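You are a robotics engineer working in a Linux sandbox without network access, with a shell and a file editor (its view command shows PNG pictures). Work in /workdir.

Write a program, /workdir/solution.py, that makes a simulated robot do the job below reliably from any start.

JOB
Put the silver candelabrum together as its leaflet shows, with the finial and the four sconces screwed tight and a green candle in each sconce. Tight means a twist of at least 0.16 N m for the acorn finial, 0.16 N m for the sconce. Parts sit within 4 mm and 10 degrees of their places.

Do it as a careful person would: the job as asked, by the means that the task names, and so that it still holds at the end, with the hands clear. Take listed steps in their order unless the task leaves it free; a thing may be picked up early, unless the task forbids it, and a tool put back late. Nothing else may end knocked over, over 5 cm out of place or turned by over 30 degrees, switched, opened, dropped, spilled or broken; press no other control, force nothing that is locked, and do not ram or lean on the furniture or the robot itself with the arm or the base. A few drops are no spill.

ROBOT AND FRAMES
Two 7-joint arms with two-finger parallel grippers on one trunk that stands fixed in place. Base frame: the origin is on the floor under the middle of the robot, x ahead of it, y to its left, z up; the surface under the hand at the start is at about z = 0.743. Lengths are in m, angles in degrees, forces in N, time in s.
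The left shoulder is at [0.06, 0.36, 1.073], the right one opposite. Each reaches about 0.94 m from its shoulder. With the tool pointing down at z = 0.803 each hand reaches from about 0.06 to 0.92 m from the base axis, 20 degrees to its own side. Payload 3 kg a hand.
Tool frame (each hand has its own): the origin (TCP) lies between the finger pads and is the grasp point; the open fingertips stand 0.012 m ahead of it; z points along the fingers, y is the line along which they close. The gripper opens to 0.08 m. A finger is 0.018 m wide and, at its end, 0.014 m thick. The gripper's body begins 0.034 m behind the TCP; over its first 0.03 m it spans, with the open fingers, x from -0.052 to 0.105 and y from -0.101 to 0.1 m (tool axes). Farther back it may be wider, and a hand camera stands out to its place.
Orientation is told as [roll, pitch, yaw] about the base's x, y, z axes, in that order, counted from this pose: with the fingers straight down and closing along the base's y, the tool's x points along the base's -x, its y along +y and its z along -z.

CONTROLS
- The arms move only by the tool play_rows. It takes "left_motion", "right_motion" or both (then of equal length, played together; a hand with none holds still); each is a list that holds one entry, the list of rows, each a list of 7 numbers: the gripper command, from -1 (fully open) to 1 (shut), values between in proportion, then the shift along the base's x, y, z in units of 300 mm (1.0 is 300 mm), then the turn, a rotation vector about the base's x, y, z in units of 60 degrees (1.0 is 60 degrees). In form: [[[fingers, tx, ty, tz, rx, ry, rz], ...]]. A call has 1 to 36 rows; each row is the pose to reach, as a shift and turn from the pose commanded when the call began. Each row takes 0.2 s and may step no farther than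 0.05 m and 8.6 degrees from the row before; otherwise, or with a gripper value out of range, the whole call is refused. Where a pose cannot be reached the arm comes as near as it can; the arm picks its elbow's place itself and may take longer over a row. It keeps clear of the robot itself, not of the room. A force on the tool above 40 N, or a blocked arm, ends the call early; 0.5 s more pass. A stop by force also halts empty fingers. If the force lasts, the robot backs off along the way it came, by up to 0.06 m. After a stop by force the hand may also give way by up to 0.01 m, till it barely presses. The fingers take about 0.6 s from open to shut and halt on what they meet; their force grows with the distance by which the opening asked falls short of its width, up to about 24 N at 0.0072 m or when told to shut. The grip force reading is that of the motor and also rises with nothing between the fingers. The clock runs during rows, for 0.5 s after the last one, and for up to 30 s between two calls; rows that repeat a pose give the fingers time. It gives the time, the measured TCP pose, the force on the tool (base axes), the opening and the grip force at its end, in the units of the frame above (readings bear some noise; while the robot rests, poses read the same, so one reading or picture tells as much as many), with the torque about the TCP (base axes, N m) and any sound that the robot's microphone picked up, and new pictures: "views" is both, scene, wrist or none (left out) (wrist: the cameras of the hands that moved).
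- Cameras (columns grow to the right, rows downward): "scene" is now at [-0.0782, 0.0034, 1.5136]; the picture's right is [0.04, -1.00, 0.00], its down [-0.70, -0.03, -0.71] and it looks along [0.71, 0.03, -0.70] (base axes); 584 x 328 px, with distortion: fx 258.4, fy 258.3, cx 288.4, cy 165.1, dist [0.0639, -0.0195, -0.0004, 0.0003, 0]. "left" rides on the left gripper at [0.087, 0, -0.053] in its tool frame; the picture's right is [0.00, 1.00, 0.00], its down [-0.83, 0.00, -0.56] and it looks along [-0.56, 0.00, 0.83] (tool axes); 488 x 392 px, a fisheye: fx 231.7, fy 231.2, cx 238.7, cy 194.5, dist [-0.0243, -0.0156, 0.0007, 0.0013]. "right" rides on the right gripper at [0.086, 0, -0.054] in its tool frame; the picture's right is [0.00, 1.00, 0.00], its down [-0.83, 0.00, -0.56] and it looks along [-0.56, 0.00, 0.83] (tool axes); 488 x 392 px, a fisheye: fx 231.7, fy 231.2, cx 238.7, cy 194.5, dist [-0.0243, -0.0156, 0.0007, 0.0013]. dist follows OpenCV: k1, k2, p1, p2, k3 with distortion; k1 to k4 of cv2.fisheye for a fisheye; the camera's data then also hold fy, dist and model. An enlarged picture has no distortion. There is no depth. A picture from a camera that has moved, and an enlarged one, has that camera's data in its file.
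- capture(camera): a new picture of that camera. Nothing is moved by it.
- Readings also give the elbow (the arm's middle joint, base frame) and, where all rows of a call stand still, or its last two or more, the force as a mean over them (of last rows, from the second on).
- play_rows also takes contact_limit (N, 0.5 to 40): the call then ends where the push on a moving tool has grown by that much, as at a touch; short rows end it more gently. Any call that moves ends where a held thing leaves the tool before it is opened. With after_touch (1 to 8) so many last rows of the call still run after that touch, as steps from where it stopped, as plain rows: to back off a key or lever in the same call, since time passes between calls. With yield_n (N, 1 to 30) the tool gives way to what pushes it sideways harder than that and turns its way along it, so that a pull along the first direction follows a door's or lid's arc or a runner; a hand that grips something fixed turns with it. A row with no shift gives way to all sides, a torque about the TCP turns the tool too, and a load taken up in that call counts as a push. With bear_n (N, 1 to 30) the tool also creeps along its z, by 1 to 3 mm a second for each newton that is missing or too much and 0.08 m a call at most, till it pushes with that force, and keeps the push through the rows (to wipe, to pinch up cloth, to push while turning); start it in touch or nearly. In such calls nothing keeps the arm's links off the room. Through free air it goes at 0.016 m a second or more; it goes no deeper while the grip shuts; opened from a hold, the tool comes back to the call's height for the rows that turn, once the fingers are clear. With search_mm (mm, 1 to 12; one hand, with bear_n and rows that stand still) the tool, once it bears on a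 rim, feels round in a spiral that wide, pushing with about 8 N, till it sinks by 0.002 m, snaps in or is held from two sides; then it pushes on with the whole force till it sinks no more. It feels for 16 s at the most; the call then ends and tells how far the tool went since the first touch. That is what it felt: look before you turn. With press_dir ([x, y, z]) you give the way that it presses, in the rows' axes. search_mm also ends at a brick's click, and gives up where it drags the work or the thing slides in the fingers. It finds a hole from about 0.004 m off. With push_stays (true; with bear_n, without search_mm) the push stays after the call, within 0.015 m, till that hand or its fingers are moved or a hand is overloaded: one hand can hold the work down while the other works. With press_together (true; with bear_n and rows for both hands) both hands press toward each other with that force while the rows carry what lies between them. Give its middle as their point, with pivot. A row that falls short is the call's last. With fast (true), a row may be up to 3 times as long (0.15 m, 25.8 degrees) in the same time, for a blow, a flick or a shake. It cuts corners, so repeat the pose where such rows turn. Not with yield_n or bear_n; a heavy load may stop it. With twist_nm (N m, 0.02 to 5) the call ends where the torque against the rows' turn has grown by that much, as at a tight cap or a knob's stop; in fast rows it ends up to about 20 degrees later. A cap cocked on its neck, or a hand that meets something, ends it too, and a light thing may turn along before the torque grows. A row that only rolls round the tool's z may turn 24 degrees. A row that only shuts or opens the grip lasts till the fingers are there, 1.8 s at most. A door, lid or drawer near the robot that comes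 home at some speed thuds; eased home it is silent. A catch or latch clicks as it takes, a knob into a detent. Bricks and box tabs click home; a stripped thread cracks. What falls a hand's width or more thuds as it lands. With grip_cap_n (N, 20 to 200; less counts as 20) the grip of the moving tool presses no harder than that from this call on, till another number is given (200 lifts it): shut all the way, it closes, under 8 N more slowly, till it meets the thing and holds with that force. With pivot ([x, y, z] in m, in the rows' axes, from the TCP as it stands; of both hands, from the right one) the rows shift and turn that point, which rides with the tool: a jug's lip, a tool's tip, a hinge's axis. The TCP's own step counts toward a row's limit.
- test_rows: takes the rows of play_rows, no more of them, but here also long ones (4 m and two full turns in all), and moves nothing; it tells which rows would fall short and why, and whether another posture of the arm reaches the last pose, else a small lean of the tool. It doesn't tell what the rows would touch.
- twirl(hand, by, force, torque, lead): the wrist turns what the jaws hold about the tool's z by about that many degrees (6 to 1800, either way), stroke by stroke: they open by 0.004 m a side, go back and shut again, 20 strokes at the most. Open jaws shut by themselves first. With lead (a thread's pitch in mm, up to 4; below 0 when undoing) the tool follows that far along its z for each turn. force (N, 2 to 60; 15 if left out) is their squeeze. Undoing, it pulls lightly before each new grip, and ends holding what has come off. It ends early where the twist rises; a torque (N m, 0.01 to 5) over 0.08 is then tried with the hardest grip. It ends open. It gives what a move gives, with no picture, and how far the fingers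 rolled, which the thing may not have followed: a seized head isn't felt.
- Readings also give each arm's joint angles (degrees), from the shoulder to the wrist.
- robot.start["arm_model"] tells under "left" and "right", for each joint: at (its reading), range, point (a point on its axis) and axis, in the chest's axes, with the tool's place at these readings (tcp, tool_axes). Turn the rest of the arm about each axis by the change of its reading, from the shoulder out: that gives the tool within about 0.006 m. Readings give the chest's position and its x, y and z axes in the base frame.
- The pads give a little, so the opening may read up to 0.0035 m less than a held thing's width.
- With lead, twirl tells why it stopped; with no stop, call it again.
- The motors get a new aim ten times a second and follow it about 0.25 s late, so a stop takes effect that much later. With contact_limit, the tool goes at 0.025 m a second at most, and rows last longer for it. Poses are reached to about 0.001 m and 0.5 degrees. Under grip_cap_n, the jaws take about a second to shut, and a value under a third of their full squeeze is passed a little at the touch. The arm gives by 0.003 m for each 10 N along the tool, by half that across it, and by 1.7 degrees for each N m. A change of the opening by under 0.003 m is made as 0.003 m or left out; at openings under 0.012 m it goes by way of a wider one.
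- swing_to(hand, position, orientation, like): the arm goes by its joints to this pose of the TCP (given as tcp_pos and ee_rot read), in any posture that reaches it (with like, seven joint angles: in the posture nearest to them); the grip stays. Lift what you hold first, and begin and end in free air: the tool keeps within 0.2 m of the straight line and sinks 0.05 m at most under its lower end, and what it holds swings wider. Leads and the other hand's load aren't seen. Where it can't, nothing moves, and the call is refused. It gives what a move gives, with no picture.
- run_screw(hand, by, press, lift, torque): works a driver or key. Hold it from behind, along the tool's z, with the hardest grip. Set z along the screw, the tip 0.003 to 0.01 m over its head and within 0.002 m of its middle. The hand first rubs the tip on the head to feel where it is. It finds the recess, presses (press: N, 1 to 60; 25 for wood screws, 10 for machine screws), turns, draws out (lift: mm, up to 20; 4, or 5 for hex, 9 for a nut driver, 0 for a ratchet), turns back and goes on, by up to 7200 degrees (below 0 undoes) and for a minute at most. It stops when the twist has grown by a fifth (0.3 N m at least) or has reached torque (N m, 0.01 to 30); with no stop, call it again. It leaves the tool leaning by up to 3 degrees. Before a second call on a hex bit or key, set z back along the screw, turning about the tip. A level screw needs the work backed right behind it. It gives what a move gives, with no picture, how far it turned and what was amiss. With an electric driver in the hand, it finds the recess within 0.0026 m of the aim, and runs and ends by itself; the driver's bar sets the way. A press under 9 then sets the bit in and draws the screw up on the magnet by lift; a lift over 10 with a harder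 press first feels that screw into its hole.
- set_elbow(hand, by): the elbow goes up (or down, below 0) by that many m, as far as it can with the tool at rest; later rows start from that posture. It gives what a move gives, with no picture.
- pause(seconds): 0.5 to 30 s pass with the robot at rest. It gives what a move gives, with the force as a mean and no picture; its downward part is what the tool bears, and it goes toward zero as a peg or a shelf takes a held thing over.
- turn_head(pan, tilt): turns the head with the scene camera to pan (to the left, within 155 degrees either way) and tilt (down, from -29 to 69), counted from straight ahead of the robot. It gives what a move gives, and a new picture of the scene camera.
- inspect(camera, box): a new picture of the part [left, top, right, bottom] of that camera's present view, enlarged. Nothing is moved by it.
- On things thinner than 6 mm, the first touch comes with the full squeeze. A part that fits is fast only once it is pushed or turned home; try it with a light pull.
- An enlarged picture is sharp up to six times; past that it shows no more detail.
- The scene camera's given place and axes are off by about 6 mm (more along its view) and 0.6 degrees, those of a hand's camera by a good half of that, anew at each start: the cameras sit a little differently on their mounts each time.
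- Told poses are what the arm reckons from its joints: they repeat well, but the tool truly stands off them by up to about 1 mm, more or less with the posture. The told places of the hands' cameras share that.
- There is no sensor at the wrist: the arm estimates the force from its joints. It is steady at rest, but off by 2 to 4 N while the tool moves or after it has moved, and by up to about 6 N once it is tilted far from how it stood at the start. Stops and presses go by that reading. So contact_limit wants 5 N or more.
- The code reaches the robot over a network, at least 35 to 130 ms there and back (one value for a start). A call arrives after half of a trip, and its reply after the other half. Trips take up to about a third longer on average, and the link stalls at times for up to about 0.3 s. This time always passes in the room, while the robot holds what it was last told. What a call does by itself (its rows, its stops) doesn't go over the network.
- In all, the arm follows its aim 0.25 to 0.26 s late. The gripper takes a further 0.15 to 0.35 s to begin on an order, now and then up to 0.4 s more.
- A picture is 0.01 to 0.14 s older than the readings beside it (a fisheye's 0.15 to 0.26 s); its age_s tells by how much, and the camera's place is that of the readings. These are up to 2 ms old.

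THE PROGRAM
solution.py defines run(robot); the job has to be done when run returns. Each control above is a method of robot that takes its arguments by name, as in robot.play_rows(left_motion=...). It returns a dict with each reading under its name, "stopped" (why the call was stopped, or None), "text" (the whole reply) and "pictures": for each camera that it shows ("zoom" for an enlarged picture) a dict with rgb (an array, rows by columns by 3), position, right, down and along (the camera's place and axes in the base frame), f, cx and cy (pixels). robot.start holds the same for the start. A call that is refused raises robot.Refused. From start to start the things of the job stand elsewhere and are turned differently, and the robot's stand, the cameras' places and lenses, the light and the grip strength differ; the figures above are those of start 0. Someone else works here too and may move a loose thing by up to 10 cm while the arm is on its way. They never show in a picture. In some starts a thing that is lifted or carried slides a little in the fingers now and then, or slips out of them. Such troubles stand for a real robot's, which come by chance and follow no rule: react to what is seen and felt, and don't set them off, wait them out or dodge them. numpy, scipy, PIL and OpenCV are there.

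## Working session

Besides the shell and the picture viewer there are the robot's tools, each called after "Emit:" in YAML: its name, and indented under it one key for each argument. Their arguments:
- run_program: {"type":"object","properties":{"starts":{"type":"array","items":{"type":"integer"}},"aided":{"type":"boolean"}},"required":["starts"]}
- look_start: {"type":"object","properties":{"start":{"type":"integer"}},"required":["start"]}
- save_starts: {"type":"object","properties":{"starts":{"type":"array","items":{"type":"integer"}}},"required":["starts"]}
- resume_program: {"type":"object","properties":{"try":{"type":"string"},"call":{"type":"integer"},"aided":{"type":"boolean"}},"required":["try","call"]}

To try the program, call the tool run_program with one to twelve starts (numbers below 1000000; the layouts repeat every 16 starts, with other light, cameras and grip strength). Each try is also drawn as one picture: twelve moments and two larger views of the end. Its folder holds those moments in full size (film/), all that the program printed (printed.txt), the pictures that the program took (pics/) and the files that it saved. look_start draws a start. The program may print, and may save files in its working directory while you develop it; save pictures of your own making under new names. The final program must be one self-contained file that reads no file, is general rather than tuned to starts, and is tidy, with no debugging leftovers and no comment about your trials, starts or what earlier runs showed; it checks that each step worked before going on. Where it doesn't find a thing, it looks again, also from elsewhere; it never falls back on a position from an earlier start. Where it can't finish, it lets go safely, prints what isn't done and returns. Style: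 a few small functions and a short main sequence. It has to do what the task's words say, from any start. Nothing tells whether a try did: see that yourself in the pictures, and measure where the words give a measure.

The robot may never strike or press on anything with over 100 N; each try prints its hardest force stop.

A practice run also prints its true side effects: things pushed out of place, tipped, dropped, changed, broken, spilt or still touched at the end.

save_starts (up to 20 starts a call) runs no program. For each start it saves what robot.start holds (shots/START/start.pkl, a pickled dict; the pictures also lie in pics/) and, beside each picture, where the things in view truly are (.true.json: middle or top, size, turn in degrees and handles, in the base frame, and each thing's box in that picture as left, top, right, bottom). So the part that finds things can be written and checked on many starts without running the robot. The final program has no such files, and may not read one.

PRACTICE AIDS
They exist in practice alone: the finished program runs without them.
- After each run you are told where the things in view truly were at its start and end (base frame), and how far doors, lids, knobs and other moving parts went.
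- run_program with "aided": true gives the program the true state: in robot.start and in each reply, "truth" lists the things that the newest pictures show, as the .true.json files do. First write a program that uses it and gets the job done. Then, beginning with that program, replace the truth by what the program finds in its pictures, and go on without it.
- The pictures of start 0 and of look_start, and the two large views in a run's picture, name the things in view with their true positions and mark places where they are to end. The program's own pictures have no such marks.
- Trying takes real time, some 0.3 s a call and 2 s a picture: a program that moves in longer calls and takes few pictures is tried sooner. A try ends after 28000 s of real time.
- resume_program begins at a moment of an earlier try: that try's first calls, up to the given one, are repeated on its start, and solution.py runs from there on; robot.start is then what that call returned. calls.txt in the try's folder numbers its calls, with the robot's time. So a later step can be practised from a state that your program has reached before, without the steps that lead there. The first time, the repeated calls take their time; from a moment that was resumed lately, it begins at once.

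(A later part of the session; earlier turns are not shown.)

View /workdir/tmp/a.png

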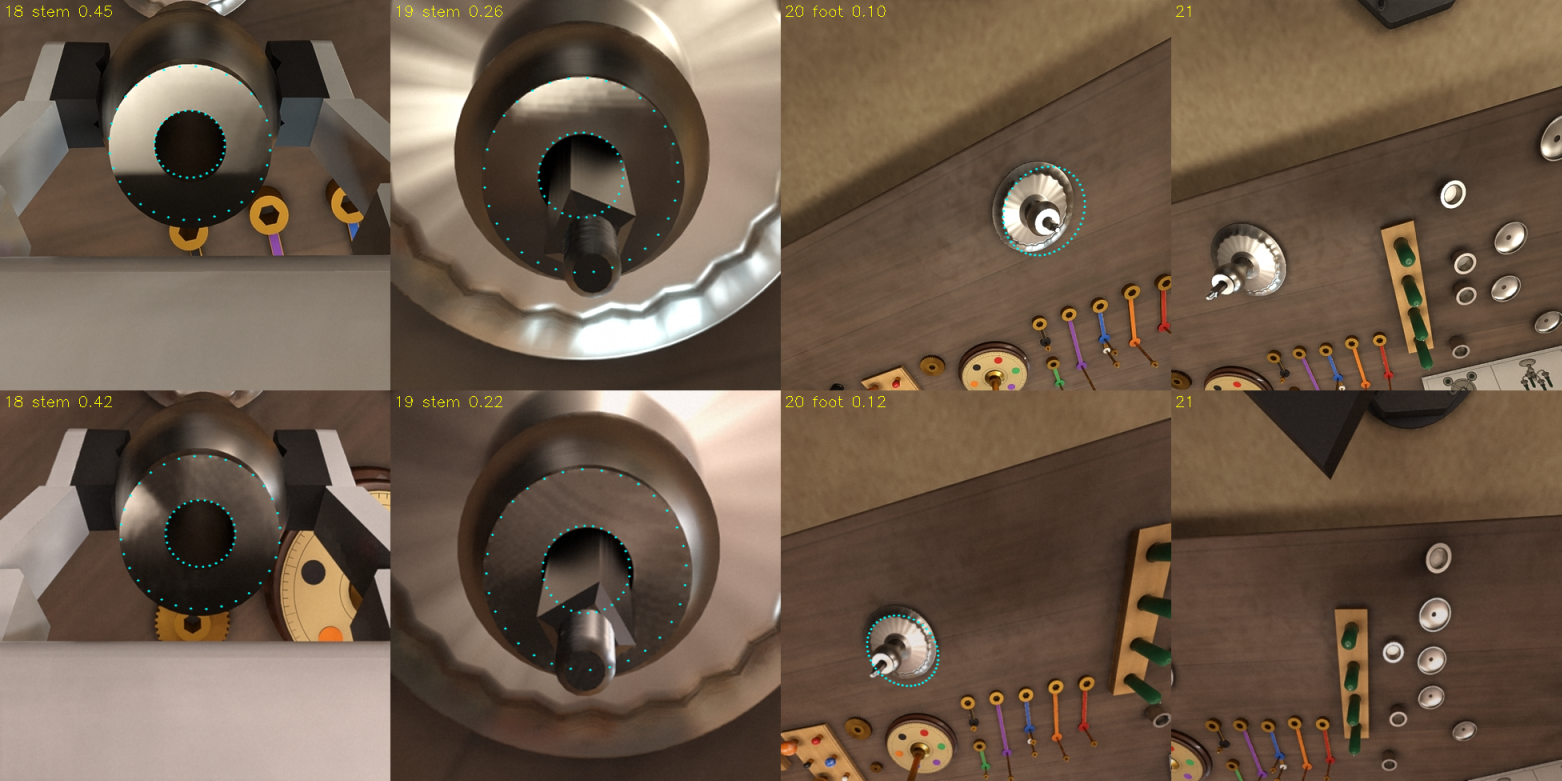

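```bash
cd /workdir && wc src/*.py && cat src/a_vision.py src/b_hand.py
```

```text
  208  1321  9403 src/a_vision.py
  142   915  7382 src/b_hand.py
  135   993  7710 src/c_table.py
  262  1489 13352 src/d_job.py
  747  4718 37847 total
"""Puts the silver candelabrum together.

The right hand surveys the table, carries the foot to a clear spot and fits every part there, in the leaflet's order.
Parts that it cannot take as they stand are first brought closer by either hand.
Poses are 4 x 4 transforms in metres; the measures of parts and hands are in millimetres, angles in degrees.
"""
from collections import namedtuple
from dataclasses import dataclass

import cv2
import numpy as np
from numpy.linalg import inv, norm
from scipy import ndimage
from scipy.optimize import least_squares
from scipy.spatial.transform import Rotation

MM = 0.001
UP = np.array([0.0, 0.0, 1.0])
TORQUE = 0.3

# ---------------------------------------------------------------- the parts

STUDS = 60.1 * np.array([(1, 1), (1, -1), (-1, -1), (-1, 1)])
ARMS = [(*stud * share, 11, 47 * share) for stud in STUDS for share in (0.35, 0.6, 0.8, 1)]

# How many there are, the height and width of the grip, the height above the table at which the part is set on,
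# the outline that marks its seat with that outline's height, and upright cylinders (x, y, radius, top) that bound it.
Kind = namedtuple('Kind', 'count grip width level mark mark_level bulk')
KINDS = {
    'foot': Kind(1, 113, 9.5, 0, None, 0, [(0, 0, 60, 20), (0, 0, 35, 30), (0, 0, 6, 141)]),
    'stem': Kind(1, 46, 38, 30, 'rod', 0, [(0, 0, 20, 70)]),
    'branch': Kind(1, 28, 29, 100, 'stem', 30, [(0, 0, 15, 30)] + ARMS),
    'finial': Kind(1, 13.5, 25, 136, 'hub', 100, [(0, 0, 13, 38)]),
    'pan': Kind(4, 13.5, 47, 136, 'stud', 136, [(0, 0, 24, 10)]),
    'sconce': Kind(4, 28, 30, 141, 'pan', 136, [(0, 0, 16, 38)]),
    'candle': Kind(4, 80, 20, 154, 'sconce', 138, [(0, 0, 10, 106)]),
}
THREAD_TURNS = {'finial': 6, 'sconce': 3}
FIXED, RING, FLANK = range(3)


def ring(r, z, sign, arc=180, count=32, side=0):
    """Edge points of a level circle, or of its arc toward the viewer; sign is 1 where the inside is the brighter."""
    angles = np.radians(side + arc * (np.arange(count) * 2 + 1 - count) / count)
    return [(0, 0, z, r, angle, 0, RING, sign) for angle in angles]


def flank(low, high, sign, count=4):
    """Edge points on both sides of the silhouette of a cone between two (radius, height) points."""
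    slope = (high[0] - low[0]) / (high[1] - low[1])
    points = np.linspace(low, high, 2 * count + 1)[1::2]
    return [(0, 0, z, r, side, slope, FLANK, sign) for r, z in points for side in (-1, 1)]


def square(half, z, sign):
    return [(-t * np.sin(angle), t * np.cos(angle), z, half, angle, 0, FIXED, sign)
            for angle in np.radians([0, 90, 180, 270]) for t in np.linspace(-0.8, 0.8, 6) * half]


COLLARS = [(*stud, 36, 11, angle, 0, FIXED, 1) for stud in STUDS for angle in np.radians(range(0, 360, 20))]
EDGES = {
    'foot': ring(59.4, 7.6, 1, count=48),
    'rod': ring(15, 30, 1) + square(4, 126, -1),
    'stem': ring(14, 70, 1) + ring(6.1, 70, -1),
    'hub': ring(13, 30, 1) + square(4.4, 30, -1),
    'branch': ring(13, 30, 1) + square(4.4, 30, -1) + COLLARS,
    'stud': ring(11, 0, 1),
    'finial': ring(12.6, 14, 1, 100, 20) + ring(10.5, 16, -1, 80, 20),
    'pan': ring(24, 10, 1, count=48) + ring(3.75, 2, -1, count=16),
    'sconce': ring(16, 38, 1) + ring(11.95, 38, -1),
    'candle': flank((10, 35), (10, 92), 1, 8) + flank((10, 92), (4, 100), 1, 6) + ring(10, 92, 1, 80, 10, 180),
}
EDGES = {name: np.array(rows) * [MM, MM, MM, MM, 1, 1, 1, 1] for name, rows in EDGES.items()}


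@dataclass(eq=False)
class Part:
    kind: str
    frame: np.ndarray
    fitted: bool = False


class Mishap(Exception):
    """A step did not go as it should."""


def require(condition, complaint):
    if not condition:
        raise Mishap(complaint)


# ---------------------------------------------------------------- geometry

def pose(place=(0, 0, 0), turn=(0, 0, 0)):
    """Rigid transforms from shifts (m) and rotation vectors (degrees)."""
    frame = np.tile(np.eye(4), np.broadcast_shapes(np.shape(place), np.shape(turn))[:-1] + (1, 1))
    frame[..., :3, :3] = Rotation.from_rotvec(np.array(turn, float), degrees=True).as_matrix()
    frame[..., :3, 3] = place
    return frame


def carry(frame, points):
    return points @ np.swapaxes(frame[..., :3, :3], -1, -2) + frame[..., None, :3, 3]


def raised(frame, height):
    return pose(height * MM * UP) @ frame


def turn_of(frame):
    return Rotation.from_matrix(frame[..., :3, :3]).as_rotvec(degrees=True)


def yaw_of(frame):
    return np.degrees(np.arctan2(-frame[..., 0, 1], frame[..., 1, 1]))


def bearing(way):
    return np.degrees(np.arctan2(way[..., 1], way[..., 0]))


def wrap(angle, period=360):
    return (angle + period / 2) % period - period / 2


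def apart(one, other):
    """The distance between the origins of frames, in mm."""
    return norm(one[..., :3, 3] - other[..., :3, 3], axis=-1) / MM


# ---------------------------------------------------------------- seeing

class Picture:
    def __init__(self, shot, fix=np.eye(4)):
        self.told = pose(shot['position'])
        self.told[:3, :3] = np.column_stack([shot['right'], shot['down'], shot['along']])
        self.camera = self.told @ fix
        self.f, self.centre = shot['f'], np.array([shot['cx'], shot['cy']])
        self.logs = np.log(shot['rgb'].astype(np.float32) + 8)

    def sample(self, image, points, outside=0.0):
        """The values of an image of this view at rows of points in the room."""
        seen = carry(inv(self.camera), points)
        pixels = self.centre + self.f * seen[..., :2] / np.maximum(seen[..., 2:], MM)
        return cv2.remap(image, pixels.astype(np.float32), None, cv2.INTER_LINEAR, borderValue=[outside] * 4)

    def slopes(self, kind, blur):
        """Gradients of the greenness for wax and of the brightness for silver, levelled off at 1."""
        shade = cv2.GaussianBlur(self.logs @ np.float32([-2, 2, 0] if 'candle' in kind else [0, 0.4, 0.6]), (0, 0), blur)
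        slope = np.dstack(np.gradient(shade)[::-1])
        return slope / (norm(slope, axis=2, keepdims=True) + np.float32(0.1 / np.hypot(blur, 1)))

    def match(self, kind, frames, slopes):
        """For each pose of a part, how strongly its edges show in sum, and how many are in view."""
        x, y, z, r, angle, lean, style, sign = EDGES[kind].T
        ex, ey, ez = np.einsum('nij,ni->jn', frames[:, :3, :3], self.camera[:3, 3] - frames[:, :3, 3])[..., None]
        graze = np.where(style == FLANK, (r + lean * (ez - z)) / np.hypot(ex, ey), 0)
        angle = np.where(style == FLANK, angle * np.arccos(np.clip(graze, -1, 1)), angle)
        angle = angle + (style != FIXED) * np.arctan2(ey, ex)
        cos, sin = np.cos(angle), np.sin(angle)
        x, y = x + r * cos, y + r * sin
        lean = np.where(style == FLANK, lean, (cos * (ex - x) + sin * (ey - y)) / (ez - z))
        outward = np.dstack([cos, sin, -lean]) @ np.swapaxes(frames[:, :3, :3], 1, 2) @ self.camera[:3, :2]
        slope = self.sample(slopes, carry(frames, np.dstack([x, y, z + 0 * x])), np.nan)
        fall = -(slope * outward).sum(2) / norm(outward, axis=2)
        shown = (abs(graze) < 1) & np.isfinite(fall)
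        return np.where(sign == 0, abs(fall), sign * fall).sum(1, where=shown), shown.sum(1)


def rate(views, kind, frames):
    """How well poses of a part agree with (picture, slopes) pairs, from 0 to 1."""
    total, count = np.sum([picture.match(kind, frames, slopes) for picture, slopes in views], axis=0)
    return total / np.maximum(count, 0.6 * len(EDGES[kind]))


def fit(pictures, kind, guess, spread, axes=np.eye(4)):
    """The best pose of a part within a spread (mm and degrees along axes) of a guess, and its rating."""
    dice = np.random.default_rng(0)
    spread = np.array(spread, float)
    pivot = axes.copy()
    pivot[:3, 3] = carry(guess, EDGES[kind][:, :3]).mean(0)
    pixels = spread[:3].max() * MM * pictures[0].f / norm(pivot[:3, 3] - pictures[0].camera[:3, 3])
    moves = np.vstack([0 * spread, dice.uniform(-1, 1, (int(np.clip(pixels ** 2, 300, 5000)), 6)) * spread])
    for blur in np.geomspace(max(pixels / 20, 1.2), 1.0, 4):
        views = [(picture, picture.slopes(kind, blur)) for picture in pictures]
        for _ in range(3):
            frames = pivot @ pose(moves[:, :3] * MM, moves[:, 3:]) @ inv(pivot) @ guess
            scores = rate(views, kind, frames)
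            best = np.argsort(-scores)[:20]
            steps = moves[best] - moves[best[0]]
            steps = np.vstack([steps, dice.normal(size=(300, 20)) @ steps * dice.uniform(0, 0.3, (300, 1))])
            moves = np.clip(moves[best[0]] + steps, -spread, spread)
    return frames[best[0]], scores[best[0]]


def solve_mount(pictures, points):
    """The correction of a camera's mount that brings the sightings of one point together, the point and the misfit."""
    told = np.array([picture.told for picture in pictures])
    seen = carry(inv([picture.camera for picture in pictures]), points[:, None])[:, 0]
    rays = seen / norm(seen, axis=1, keepdims=True)

    def misfit(x):
        errors = (carry(inv(told @ pose(x[:3] * MM, x[3:6])), points[:1] + x[6:] * MM)[:, 0] - seen) / MM
        errors -= 0.8 * rays * (errors * rays).sum(1, keepdims=True)
        return np.r_[errors.ravel(), 0.05 * x[:3], 0.4 * x[3:6]]

    best = least_squares(misfit, np.zeros(9))
    return pose(best.x[:3] * MM, best.x[3:6]), points[0] + best.x[6:] * MM, abs(best.fun[:-6]).max()


# ---------------------------------------------------------------- the hands

DOWN = np.diag([-1.0, 1, -1, 1])
PLAY = 16
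REACH = 0.716


def block(xs, ys, zs):
    """Points that fill a box."""
    sides = [np.linspace(low, high, int((high - low) / 14) + 2) for low, high in (xs, ys, zs)]
    return np.stack(np.meshgrid(*sides), -1).reshape(-1, 3)


FINGER = np.vstack([block((-9, 9), (0, 15), (-6, 12)), block((-10, 10), (4, 27), (-30, -14))])
PALM = np.vstack([block((-26, 26), (-103, 103), (-60, -35)), block((-52, -26), (-15, 15), (-85, -43)),
                  block((72, 108), (-15, 15), (-60, -47))])


def tool_pose(place, yaw, tilt=0):
    """Fingers down and turned by yaw; tilt leans the hand so that its camera rises."""
    return pose(place, np.multiply.outer(yaw, UP)) @ pose(turn=np.multiply.outer(tilt, [0, 1, 0])) @ DOWN


class Hand:
    def __init__(self, robot, side):
        self.robot, self.side = robot, side
        self.sign = 1 if side == 'left' else -1
        self.shoulder = np.add(robot.start['chest position'], [0.06, 0.36 * self.sign, 0])
        self.rest = tool_pose(self.shoulder + [0.36, 0.08 * self.sign, 0.03], 0)
        self.lens = self.read(robot.start)['pictures'][side]
        self.mount = inv(self.tool) @ Picture(self.lens).told
        self.fix, self.calibrated = np.eye(4), False
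        self.opening, self.load, self.hold = 80.0, None, None

    def read(self, reply):
        self.tcp = np.array(reply[self.side + '_tcp_pos'])
        turn = Rotation.from_euler('xyz', reply[self.side + '_ee_rot'], degrees=True)
        self.tool = pose(self.tcp, turn.as_rotvec(degrees=True)) @ DOWN
        self.width = reply[self.side + '_grip_width'] / MM
        return reply

    def wrists(self, tools):
        """Where the wrist joint stands for these tool poses."""
        way = carry(inv(tools), self.shoulder[None]) * [1, 1, 0]
        return carry(tools, 0.088 * way / norm(way, axis=2, keepdims=True) - 0.207 * UP)[:, 0]

    def roll(self, tools):
        """How far these tool poses are turned from the middle of the last joint's range."""
        return wrap(yaw_of(tools) - bearing(tools[..., :3, 3] - self.shoulder) + 45 * self.sign)

    def strain(self, tools):
        """How awkward these tool poses are for the arm; infinite where they are out of reach."""
        way = self.wrists(tools) - self.shoulder
        reach = norm(way, axis=1)
        ahead, lean, up = (pose(turn=-np.outer(bearing(way), UP)) @ tools)[:, :3, 2].T
        forearm = np.arcsin(-way[:, 2] / reach) + np.arccos(np.minimum((reach ** 2 + 0.0476) / (0.7856 * reach), 1))
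        bend = np.degrees(np.arctan2(-up, ahead) - forearm) - 12
        roll = abs(self.roll(tools)) + 40 * abs(lean)
        strain = 3 * abs(lean) + np.maximum(roll - 135, 0) / 30 + np.maximum(-bend, 0) / 15 + 60 * np.maximum(reach - 0.7, 0)
        return np.where((reach > 0.25) & (reach < REACH) & (roll < 152) & (bend > -27) & (abs(lean) < 0.42), strain, np.inf)

    def path(self, start, end, step=40):
        """Poses along a straight line, as far as it is in reach, turning the way round that the wrist allows."""
        ends = np.array([start, end])
        yaws = self.roll(ends) + bearing(ends[:, :3, 3] - self.shoulder) - 45 * self.sign
        ends = np.column_stack([ends[:, :3, 3], yaws, turn_of(pose(turn=-np.outer(yaws, UP)) @ ends @ DOWN)])
        change = ends[1] - ends[0]
        way = np.linspace(*ends, int(max(norm(change[:3]) / (step * MM), norm(change[3:]) / 8)) + 2)
        tools = pose(way[:, :3], np.outer(way[:, 3], UP)) @ pose(turn=way[:, 4:]) @ DOWN
        arms = self.wrists(tools) - self.shoulder
        return pose(arms * [1, 1, 0] * np.minimum(REACH / norm(arms, axis=1, keepdims=True) - 1, 0)) @ tools

    def play(self, tools, **options):
        shifts, turns = (tools[:, :3, 3] - self.tcp) / 0.3, turn_of(tools @ inv(self.tool)) / 60
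        rows = [[1 - self.opening / 40, *shift, *turn] for shift, turn in zip(shifts.tolist(), turns.tolist())]
        return self.read(self.robot.play_rows(**{self.side + '_motion': [rows]}, **options))['stopped']

    def move(self, target, step=40, **options):
        """Goes to a pose by steps of so many mm, and tells whether it got there."""
        most = 34 if options else 20
        for _ in range(6):
            way = self.path(self.tool, target, step)[1:]
            if len(way) <= most:
                self.play(np.vstack([way, way[-1:], way[-1:]]), **options)
                break
            if self.play(way[:most], **options):
                break
        return apart(self.tool, target) < 3 and norm(turn_of(inv(target) @ self.tool)) < 2

    def lower(self, target, step=5):
        """Lines up over a pose and sinks to it slowly, stopping at a touch."""
        self.move(raised(target, (self.tcp[2] - target[2, 3]) / MM))
        return self.move(target, step, contact_limit=9)

    def fingers(self, opening):
        self.opening = float(opening)
        self.play(self.tool[None])

    def look(self, point, radius):
        """An enlarged picture of what lies within so many mm of a point."""
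        seen = carry(inv(self.tool @ self.mount @ self.fix), point[None])[0]
        angle = np.arctan2(norm(seen[:2]), seen[2])
        angle *= np.polyval([*self.lens['dist'][::-1], 1], angle ** 2)
        middle = [self.lens['cx'], self.lens['cy']] + self.lens['f'] * angle * seen[:2] / norm(seen[:2])
        half = np.clip(self.lens['f'] * np.arctan2(radius * MM, norm(seen)), 36, 132)
        middle = np.clip(middle, half, np.array(self.lens['rgb'].shape[1::-1]) - half)
        reply = self.robot.inspect(camera=self.side, box=np.r_[middle - half, middle + half].tolist())
        return Picture(reply['pictures']['zoom'], self.fix)

    def view(self, name, frame, margin):
        """A picture of a whole outline."""
        points = carry(frame, EDGES[name][:, :3])
        radius = (norm(points - points.mean(0), axis=1) + EDGES[name][:, 3]).max() / MM
        return self.look(points.mean(0), radius + margin)

    def locate(self, name, guess, spread):
        """Measures the pose of an outline that is expected near a guess."""
        frame, score = fit([self.view(name, guess, spread[0] + 5)], name, guess, spread)
        require(score > 0.3, f'the {name} is not seen where it is expected')
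        return frame

    def measure_hold(self):
        """Looks whether the load has slid or tipped between the fingers."""
        name = {'branch': 'hub'}.get(self.load.kind, self.load.kind)
        guess = self.tool @ self.hold
        pictures = [self.view(name, guess, 12)]
        _, unmoved = fit(pictures, name, guess, [1, 1, 1, 0, 1, 0], self.tool)
        frame, score = fit(pictures, name, guess, [8, 1, 10, 0, 12, 0], self.tool)
        if score > max(unmoved + 0.1, 0.35):
            self.hold = inv(self.tool) @ frame

    def aimed(self, tools, point, slant=0):
        """Tool poses shifted sideways, so that the camera looks down on a point at a slant."""
        way = point - (tools @ self.mount @ self.fix)[..., :3, 3]
        back = np.cross(tools[..., :3, 1], UP) * np.tan(np.radians(slant)) * way[..., 2:]
        return pose((way + back) * [1, 1, 0]) @ tools

    def stretch(self, frame):
        """How far a place is from the middle of the arm's reach."""
        return abs(norm((frame[:3, 3] - self.shoulder)[:2]) - 0.55)
```

```bash
cd /workdir && cat src/c_table.py src/d_job.py
```

```text
# ---------------------------------------------------------------- the table and what stands on it

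CELL = 3


def cylinders(kind, frames):
    """The middles of the tops of a part's bounding cylinders, and their radii."""
    bulk = np.array(KINDS[kind].bulk)
    return carry(frames, bulk[:, [0, 1, 3]] * MM), bulk[:, 2]


def room_around(part, points):
    """How far (mm) points of the table lie from a part's footprint."""
    tops, radii = cylinders(part.kind, part.frame)
    return (norm(points[..., None, :2] - tops[:, :2], axis=-1) / MM - radii).min(-1)


class Table:
    def __init__(self, heading):
        self.axes = pose(turn=heading * UP)
        x, y = np.mgrid[400:1100:CELL, -800:560:CELL] * MM
        self.grid = carry(self.axes, np.dstack([x, y, 0 * x]))
        self.level = 0.74
        self.bare, self.heights = np.ones(x.shape, bool), np.zeros(x.shape)
        self.parts = []

    def at(self, chart, points):
        cells = ((points - self.grid[0, 0]) @ self.axes[:3, :2]) / (CELL * MM)
        return ndimage.map_coordinates(chart, np.moveaxis(cells, -1, 0), order=0)

    def loose(self, kind):
        return [part for part in self.parts if part.kind == kind and not part.fitted]

    def chart(self, pictures):
        """Maps by colour where the wood is bare, and how high the leaflets and other foreign things stand."""
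        colours = np.array([picture.sample(cv2.GaussianBlur(picture.logs, (0, 0), 1.5), self.grid + self.level * UP, np.nan)
                            for picture in pictures]) @ np.array([[1, -1, 0], [-1, 2, -1], [0, 1, 0]]).T
        red, yellow, bright = np.moveaxis(colours - np.nanmedian(colours, axis=(0, 1, 2)), 3, 0)
        wood = ((abs(red) < 0.12) & (abs(yellow) < 0.08) & (bright < 0.55)).any(0)
        pale = ((bright > 0.45) & (red < -0.06) & (yellow < 0.1)).any(0)
        patches, _ = ndimage.label(ndimage.binary_opening(pale & ~wood))
        long = [i + 1 for i, box in enumerate(ndimage.find_objects(patches)) if (box[1].stop - box[1].start) * CELL > 150]
        paper = np.maximum.accumulate(np.isin(patches, long))
        silver = ndimage.binary_fill_holes(wood) & ndimage.binary_dilation(pale, iterations=3)
        self.bare = ndimage.binary_opening(ndimage.median_filter(wood | silver, 5) & ~paper, iterations=3)
        self.heights = np.where(paper, 2.75 * CELL * paper.cumsum(0), 22 * ~self.bare)

    def search(self, pictures, kind, count):
        """The poses of up to so many parts of a kind that stand beside those already known."""
        free = ndimage.binary_dilation(self.bare, iterations=15) if kind != 'finial' else ndimage.binary_erosion(self.bare, iterations=3)
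        places = self.grid[free] + (self.level + 5 * MM * (kind == 'candle')) * UP
        for part in self.parts:
            places = places[room_around(part, places) > 7]
        name = 'hub' if kind == 'branch' else kind
        views = [(picture, picture.slopes(name, 1.2)) for picture in pictures]
        scores = np.concatenate([rate(views, name, pose(some)) for some in np.array_split(places, 40)])
        found = []
        for _ in range(count + 4):
            place = places[scores.argmax()]
            scores[norm(places - place, axis=1) < 22 * MM] = -1
            found.append(fit(pictures, kind, pose(place), [4, 4, 0, 0, 0, 45 * (kind == 'branch')]))
        return [frame for frame, score in sorted(found, key=lambda hit: -hit[1])[:count] if score > 0.4]

    def gaps(self, hand, tools, opening, parts):
        """The clearance (mm) of a hand and its load in each pose from the foreign things, and from each of some parts."""
        finger = FINGER + [0, opening / 2, 0]
        points = carry(tools, np.vstack([PALM, finger, finger * [1, -1, 1]]) * MM)
        wrists = hand.wrists(tools)
        across = np.cross(tools[:, :3, 2], wrists - tools[:, :3, 3])
        forearms = wrists + 0.12 * (hand.shoulder + 0.1 * UP - wrists)
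        joints = np.stack([wrists, wrists + 0.85 * across, forearms, tools[:, :3, 3] - 0.14 * tools[:, :3, 2]], 1)
        sizes = np.r_[np.zeros(points.shape[1]), 60, 55, 55, 48]
        points = np.hstack([points, joints - sizes[-4:, None] * MM * UP])
        if hand.load:
            bulk = np.array(KINDS[hand.load.kind].bulk)
            points = np.hstack([points, carry(tools @ hand.hold, bulk[:, :3] * [MM, MM, 0])])
            sizes = np.r_[sizes, bulk[:, 2]]
        heights = self.at(ndimage.grey_dilation(self.heights, 3), points)
        gaps = [np.where(heights > 0, (points[..., 2] - self.level) / MM - heights + 5, np.inf).min(1)]
        for part in parts:
            tops, radii = cylinders(part.kind, part.frame)
            way = (points[:, :, None] - tops) / MM
            gaps.append(np.maximum(np.hypot(way[..., 0], way[..., 1]) - radii - sizes[:, None], way[..., 2]).min((1, 2)))
        return np.array(gaps)

    def choose(self, hand, tools, part):
        """The best of some poses for a hand at a part: its cost, the pose, and the loose parts in its way."""
        costs = np.maximum(hand.strain(tools), hand.strain(raised(tools, HOVER))) + 2 * np.arccos(np.clip(-tools[:, 2, 2], -1, 1))
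        tools, costs = tools[np.isfinite(costs)], costs[np.isfinite(costs)]
        if not len(tools):
            return np.inf, None, []
        others = [other for other in self.parts if other is not part and apart(other.frame, tools[0]) < 400]
        gaps = self.gaps(hand, tools, KINDS[part.kind].width + PLAY, others)
        tolls = np.array([np.inf] + [np.inf if other.fitted else 100 for other in others])
        costs += 20 / np.clip(gaps.min(0), 4, 25) + np.where(gaps < 4, tolls[:, None], 0).sum(0)
        costs += abs(wrap(yaw_of(tools) - bearing(tools[:, :3, 3] - hand.shoulder))) / 300
        best = costs.argmin()
        return costs[best], tools[best], [other for other, gap in zip(others, gaps[1:, best]) if gap < 4]

    def grip(self, hand, part, tilts, frame=None):
        """The best way for a hand to take a part, where it stands or where it might stand."""
        frame = part.frame if frame is None else frame
        yaws, tilts = np.reshape(np.meshgrid(yaw_of(frame) + turns(part.kind), tilts), (2, -1))
        lowest = 1.5 + 12 * np.cos(np.radians(tilts)) + 9 * abs(np.sin(np.radians(tilts)))
        places = carry(frame, np.outer(np.maximum(KINDS[part.kind].grip, lowest) * MM, UP))
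        tools = tool_pose(places, yaws, tilts)
        tools[tilts > 40, :2, 3] -= 5 * MM * tools[tilts > 40, :2, 2]
        return self.choose(hand, tools, part)

    def spots(self, part, wish):
        """Poses for a part on bare wood, with the room (mm, up to wish) that each leaves around it."""
        dice = np.random.default_rng(0)
        frames = pose(dice.choice(self.grid[self.bare], 40000) + self.level * UP, np.outer(dice.uniform(0, 360, 40000), UP))
        tops, radii = cylinders(part.kind, frames)
        room = 2.5 * (self.at(CELL * ndimage.distance_transform_edt(np.pad(self.bare, 1))[1:-1, 1:-1], tops) - radii)
        for other in self.parts:
            if other is not part:
                room = np.minimum(room, (room_around(other, tops) - radii - 120 * other.fitted) * (0.7 if part.kind == 'foot' else 1))
        room = np.minimum(room.min(1), wish)
        return frames[room > 8], room[room > 8]


def turns(kind):
    """The turns about its axis at which a part can be gripped or set on."""
    return np.arange(0, 360, 90 if kind == 'branch' else 7.5)


def fitting_tilts(kind):
    """How the hand may lean when it fits a part; the stem's lean lets the rod pass the palm."""
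    return {'stem': [35], 'candle': [0, 8, 16], 'foot': [0, 10, 20, 28]}.get(kind, [0])


ANY_TILT = [0, 10, 20, 28, 35, 40, 45, 50]


# ---------------------------------------------------------------- the job

HOVER = 85
STATIONS = [(-0.5, -10), (-0.22, 0), (0.0, 8), (0.17, 24)]
SIGHTINGS = [(-125, 0, 0, 270), (-110, 0, 40, 170), (-60, 0, 0, 170), (-45, 35, 35, 170),
             (40, 0, 0, 270), (60, 0, 40, 170), (115, 0, 0, 170), (130, 35, 35, 170)]


class Job:
    def __init__(self, robot):
        self.robot = robot
        self.hands = self.left, self.right = Hand(robot, 'left'), Hand(robot, 'right')
        self.table = Table(robot.start['head pan, tilt'][0])
        self.foot = None
        self.surveys = 0

    def travel(self, hand, target):
        """Takes a hand up, across at a safe height, and down to a pose."""
        others = [part for part in self.table.parts if part is not hand.load]
        for level in self.table.level + np.arange(40 if hand.load else 170, 420, 15) * MM:
            ends = [raised(end, max(level - end[2, 3], 0) / MM) for end in (hand.tool, target)]
            if self.table.gaps(hand, hand.path(*ends, 20), hand.opening, others).min() > 18:
                break
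        for end in ends:
            if not np.allclose(end, hand.tool, atol=MM):
                hand.move(end, 25 if hand.load else 40)
                self.check_load(hand)
        if ends[1][2, 3] > target[2, 3] + MM:
            hand.lower(target)

    def check_load(self, hand):
        if hand.load:
            require(abs(hand.width - KINDS[hand.load.kind].width) < 4, f'the {hand.load.kind} is not held')

    def give_way(self, hand):
        """Takes the other hand out of this one's way."""
        other = self.left if hand is self.right else self.right
        if apart(other.tool, other.rest) > 10:
            self.travel(other, other.rest)

    def calibrate(self, hand, part):
        """Finds how a hand's camera sits on its mount by looking at one part from all round; gives the table's level."""
        middle = carry(part.frame, EDGES[part.kind][:, :3]).mean(0)
        height = middle[2] - part.frame[2, 3]
        pictures, points = [], []
        for yaw, tilt, slant, above in SIGHTINGS:
            tool = tool_pose([0, 0, self.table.level + above * MM], bearing(middle - hand.shoulder) - 45 * hand.sign + yaw, tilt)
            self.travel(hand, hand.aimed(tool, middle, slant - tilt))
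            pictures.append(hand.view(part.kind, part.frame, 25))
            part.frame, score = fit(pictures[-1:], part.kind, part.frame, [22, 22, 22, 0, 0, 0])
            require(score > 0.4, f'the {part.kind} is not seen where it is expected')
            points.append(part.frame[:3, 3] + height * UP)
        fix, middle, misfit = solve_mount(pictures, np.array(points))
        require(misfit < 1.2, f'the views of the {hand.side} camera disagree')
        hand.fix, hand.calibrated = fix, True
        part.frame = pose(middle - height * UP)
        return middle[2] - height

    def overview(self):
        """Pictures of the whole table, each time from somewhat different places."""
        self.give_way(self.right)
        self.right.opening = 80.0
        shift = [0, -1, 1][self.surveys % 3]
        self.surveys += 1
        pictures = []
        for side, yaw in STATIONS:
            tool = self.table.axes @ tool_pose([0.6 - 0.3 * max(side, 0) - 0.02 * shift, side - 0.04 * abs(shift), 1.1], yaw + 12 * shift)
            self.travel(self.right, tool)
            pictures.append(self.right.look(carry(tool, np.array([[-0.03, 0, 0.36]]))[0], 230))
        return pictures

    def survey(self):
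        """Finds all the parts that are not yet fitted, and follows the foot if it has been moved."""
        table, pictures = self.table, self.overview()
        table.parts = [part for part in table.parts if part.fitted]
        if not self.right.calibrated:
            pans = [frame for picture in pictures[1:3] for frame in table.search([picture], 'pan', 3)]
            require(pans, 'no pan is seen')
            table.level = self.calibrate(self.right, Part('pan', min(pans, key=self.right.stretch)))
            for picture in pictures:
                picture.camera = picture.told @ self.right.fix
        table.chart(pictures)
        if self.foot:
            self.follow(fit(pictures, 'foot', self.foot.frame, [110, 110, 0, 0, 0, 0])[0])
        for kind in ('foot', 'stem', 'pan', 'sconce', 'branch', 'candle', 'finial'):
            missing = KINDS[kind].count - sum(part.kind == kind for part in table.parts)
            if missing:
                table.parts += [Part(kind, frame) for frame in table.search(pictures, kind, missing)]

    def follow(self, frame):
        """Notes that the foot, and all that is on it, now stands at a frame."""
        change = frame @ inv(self.foot.frame)
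        for part in self.table.parts:
            if part.fitted:
                part.frame = change @ part.frame

    def approach(self, part, hands, tilts, clearing):
        """Brings the best of some hands over a part, moving others out of its way; gives the hand and its grip."""
        for _ in range(8):
            (cost, tool, blockers), hand = min(((self.table.grip(hand, part, tilts), hand) for hand in hands),
                                               key=lambda way: way[0][0] + 2 * (way[1] is self.left))
            require(cost < (np.inf if clearing else 100), f'there is no way to grip the {part.kind}')
            if blockers:
                self.set_aside(self.pick(blockers[0], self.hands, ANY_TILT, False), hand.wrists(tool[None])[0])
                continue
            self.give_way(hand)
            if not hand.calibrated:
                rings = [other for other in self.table.parts if other.kind in ('stem', 'pan', 'sconce') and not other.fitted]
                self.calibrate(hand, min(rings, key=lambda ring: hand.stretch(ring.frame)))
                continue
            hand.opening = float(KINDS[part.kind].width + PLAY)
            self.travel(hand, raised(tool, HOVER))
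            before = part.frame
            part.frame = hand.locate(part.kind, before, [12, 12, 0, 0, 0, 15 * (part.kind == 'branch')])
            if apart(before, part.frame) < 5 and norm(turn_of(inv(before) @ part.frame)) < 5:
                return hand, part.frame @ inv(before) @ tool
        raise Mishap(f'the {part.kind} does not stay in its place')

    def pick(self, part, hands, tilts, clearing=True):
        hand, tool = self.approach(part, hands, tilts, clearing)
        require(hand.lower(raised(tool, 6)) and hand.lower(tool, 2), f'the hand met something over the {part.kind}')
        hand.fingers(0)
        if abs(hand.width - KINDS[part.kind].width) > 3:
            hand.fingers(KINDS[part.kind].width + PLAY)
            raise Mishap(f'the fingers missed the {part.kind}')
        hand.load, hand.hold = part, inv(hand.tool) @ part.frame
        hand.hold[1, 3] = 0
        hand.move(raised(hand.tool, 25), 8)
        self.check_load(hand)
        return hand

    def release(self, hand, frame):
        hand.fingers(KINDS[hand.load.kind].width + PLAY)
        hand.load.frame, hand.load = frame, None

    def find_spot(self, hand, shun, for_work):
        """Where to set the load down: in the open, away from a point, and handy for the right hand."""
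        part = hand.load
        frames, room = self.table.spots(part, 150 if for_work else 60)
        places, tools = frames[:, :3, 3], frames @ inv(hand.hold)
        reach = norm((places - self.right.shoulder)[:, :2], axis=1)
        merit = room - 1500 * np.maximum(abs(reach - 0.55) - (0.02 if for_work else 0.2), 0) - 0.05 * apart(frames, hand.tool)
        merit -= 30 * hand.strain(tools) + 0.3 * abs(hand.roll(tools) - hand.roll(hand.tool))
        if shun is not None:
            merit -= 200 * (norm((places - shun)[:, :2], axis=1) < 0.22)
        for i in np.argsort(-merit)[:400]:
            if max(self.table.choose(hand, tools[i:i + 1], part)[0], self.table.grip(self.right, part, fitting_tilts(part.kind), frames[i])[0]) < 6:
                return frames[i]
        raise Mishap(f'there is no room to set the {part.kind} down')

    def set_aside(self, hand, shun=None, for_work=False):
        frame = self.find_spot(hand, shun, for_work)
        self.travel(hand, raised(frame, 30) @ inv(hand.hold))
        hand.measure_hold()
        hand.lower(raised(frame, -1) @ inv(hand.hold), 2)
        self.release(hand, frame)
        hand.move(raised(hand.tool, HOVER), 20)

    def fetch(self, kind):
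        """Takes the handiest loose part of a kind in the right hand, ready for fitting."""
        require(self.table.loose(kind), f'no {kind} is found')
        tilts = fitting_tilts(kind)
        part = min(self.table.loose(kind), key=lambda part: min(self.table.grip(hand, part, ANY_TILT)[0] for hand in self.hands))
        if self.table.grip(self.right, part, tilts)[0] > 8:
            self.set_aside(self.pick(part, self.hands, ANY_TILT))
        return self.pick(part, [self.right], tilts)

    def place_foot(self):
        """Carries the foot to where the right hand has room to work on it."""
        hand = self.fetch('foot')
        foot = hand.load
        self.set_aside(hand, for_work=True)
        foot.frame = hand.locate('foot', foot.frame, [12, 12, 0, 0, 0, 0])
        self.foot, foot.fitted = foot, True

    def find_seat(self, hand, stud):
        """Measures from straight above where the load belongs."""
        kind = KINDS[hand.load.kind]
        mark = self.foot.frame @ pose(np.array([*stud, kind.mark_level]) * MM)
        seats = mark @ pose((kind.level - kind.mark_level) * MM * UP, np.outer(turns(hand.load.kind), UP))
        top = max(cylinders(part.kind, part.frame)[0][:, 2].max() for part in self.table.parts if part.fitted)
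        tools = seats @ inv(hand.hold)
        views = hand.aimed(raised(tools, (top - seats[0, 2, 3]) / MM + 22), mark[:3, 3])
        costs = hand.strain(tools) + hand.strain(views) + abs(hand.roll(tools) + 45) / 200
        require(costs.min() < np.inf, 'the foot is out of reach')
        seat = seats[costs.argmin()]
        self.travel(hand, views[costs.argmin()])
        change = hand.locate(kind.mark, mark, [15, 15, 0, 0, 0, 45 * (kind.mark == 'rod')]) @ inv(mark)
        if not any(stud):
            self.follow(change @ self.foot.frame)
        return change @ seat

    def insert(self, hand, seat):
        """Lowers the load on to its seat, feeling round for the hole if it stops short."""
        hand.measure_hold()
        tool = seat @ inv(hand.hold)
        entry = {'stem': 111, 'branch': 41, 'candle': 22}.get(hand.load.kind, 11)
        if hand.lower(raised(tool, entry + 5)):
            hand.lower(raised(tool, -1.5), 2)
        self.check_load(hand)
        if hand.tcp[2] > tool[2, 3] + 2.5 * MM:
            hand.play(np.array([hand.tool] * 3), bear_n=6, search_mm=4, press_dir=[0, 0, -1])
            hand.lower(raised(hand.tool, (tool[2, 3] - hand.tcp[2]) / MM - 1.5), 2)
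        require(hand.tcp[2] < tool[2, 3] + 2.5 * MM, f'the {hand.load.kind} does not go on')

    def tighten(self, hand, kind):
        """Screws the load down until it resists with the wanted torque."""
        rolled, stopped = 0, None
        while not stopped and rolled < 360 * (THREAD_TURNS[kind] + 3):
            reply = hand.read(self.robot.twirl(hand=hand.side, by=1800, force=15, torque=TORQUE, lead=1))
            rolled, stopped = rolled + abs(reply['fingers rolled']), reply['stopped']
        return 'torque asked' in (stopped or '') and rolled > 360 * (THREAD_TURNS[kind] - 1.5)

    def mount(self, kind, stud):
        hand = self.fetch(kind)
        part, seat = hand.load, self.find_seat(hand, stud)
        self.insert(hand, seat)
        tight = kind not in THREAD_TURNS or self.tighten(hand, kind)
        self.release(hand, raised(seat, -THREAD_TURNS.get(kind, 0)))
        hand.move(raised(hand.tool, HOVER), 20)
        require(tight, f'the {kind} did not tighten')
        require(apart(hand.locate(kind, part.frame, [4, 4, 8, 0, 0, 0]), part.frame) < 3.5, f'the {kind} is not in its seat')
        part.fitted = True
        if kind == 'stem':
            self.calibrate(hand, part)

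    def attempt(self, step, *details):
        """Tries a step until it works, looking the table over before each new try."""
        for tries in range(5):
            try:
                if tries or not self.right.calibrated:
                    self.empty_hands()
                    self.survey()
                step(*details)
                return True
            except (Mishap, self.robot.Refused) as mishap:
                print('Setback:', mishap)
        return False

    def empty_hands(self):
        for hand in self.hands:
            if hand.load and hand.width > 4:
                self.set_aside(hand)
            hand.load = None

    def withdraw(self):
        self.empty_hands()
        for hand in self.hands:
            self.give_way(hand)


def run(robot):
    job = Job(robot)
    steps = [(kind, (0, 0)) for kind in ('stem', 'branch', 'finial')]
    steps += [(kind, stud) for kind in ('pan', 'sconce', 'candle') for stud in STUDS]
    if job.attempt(job.place_foot):
        while steps and job.attempt(job.mount, *steps[0]):
            steps.pop(0)
    job.attempt(job.withdraw)
    print('Not fitted: ' + ', '.join(kind for kind, _ in steps) if steps else 'The candelabrum is complete.')
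```

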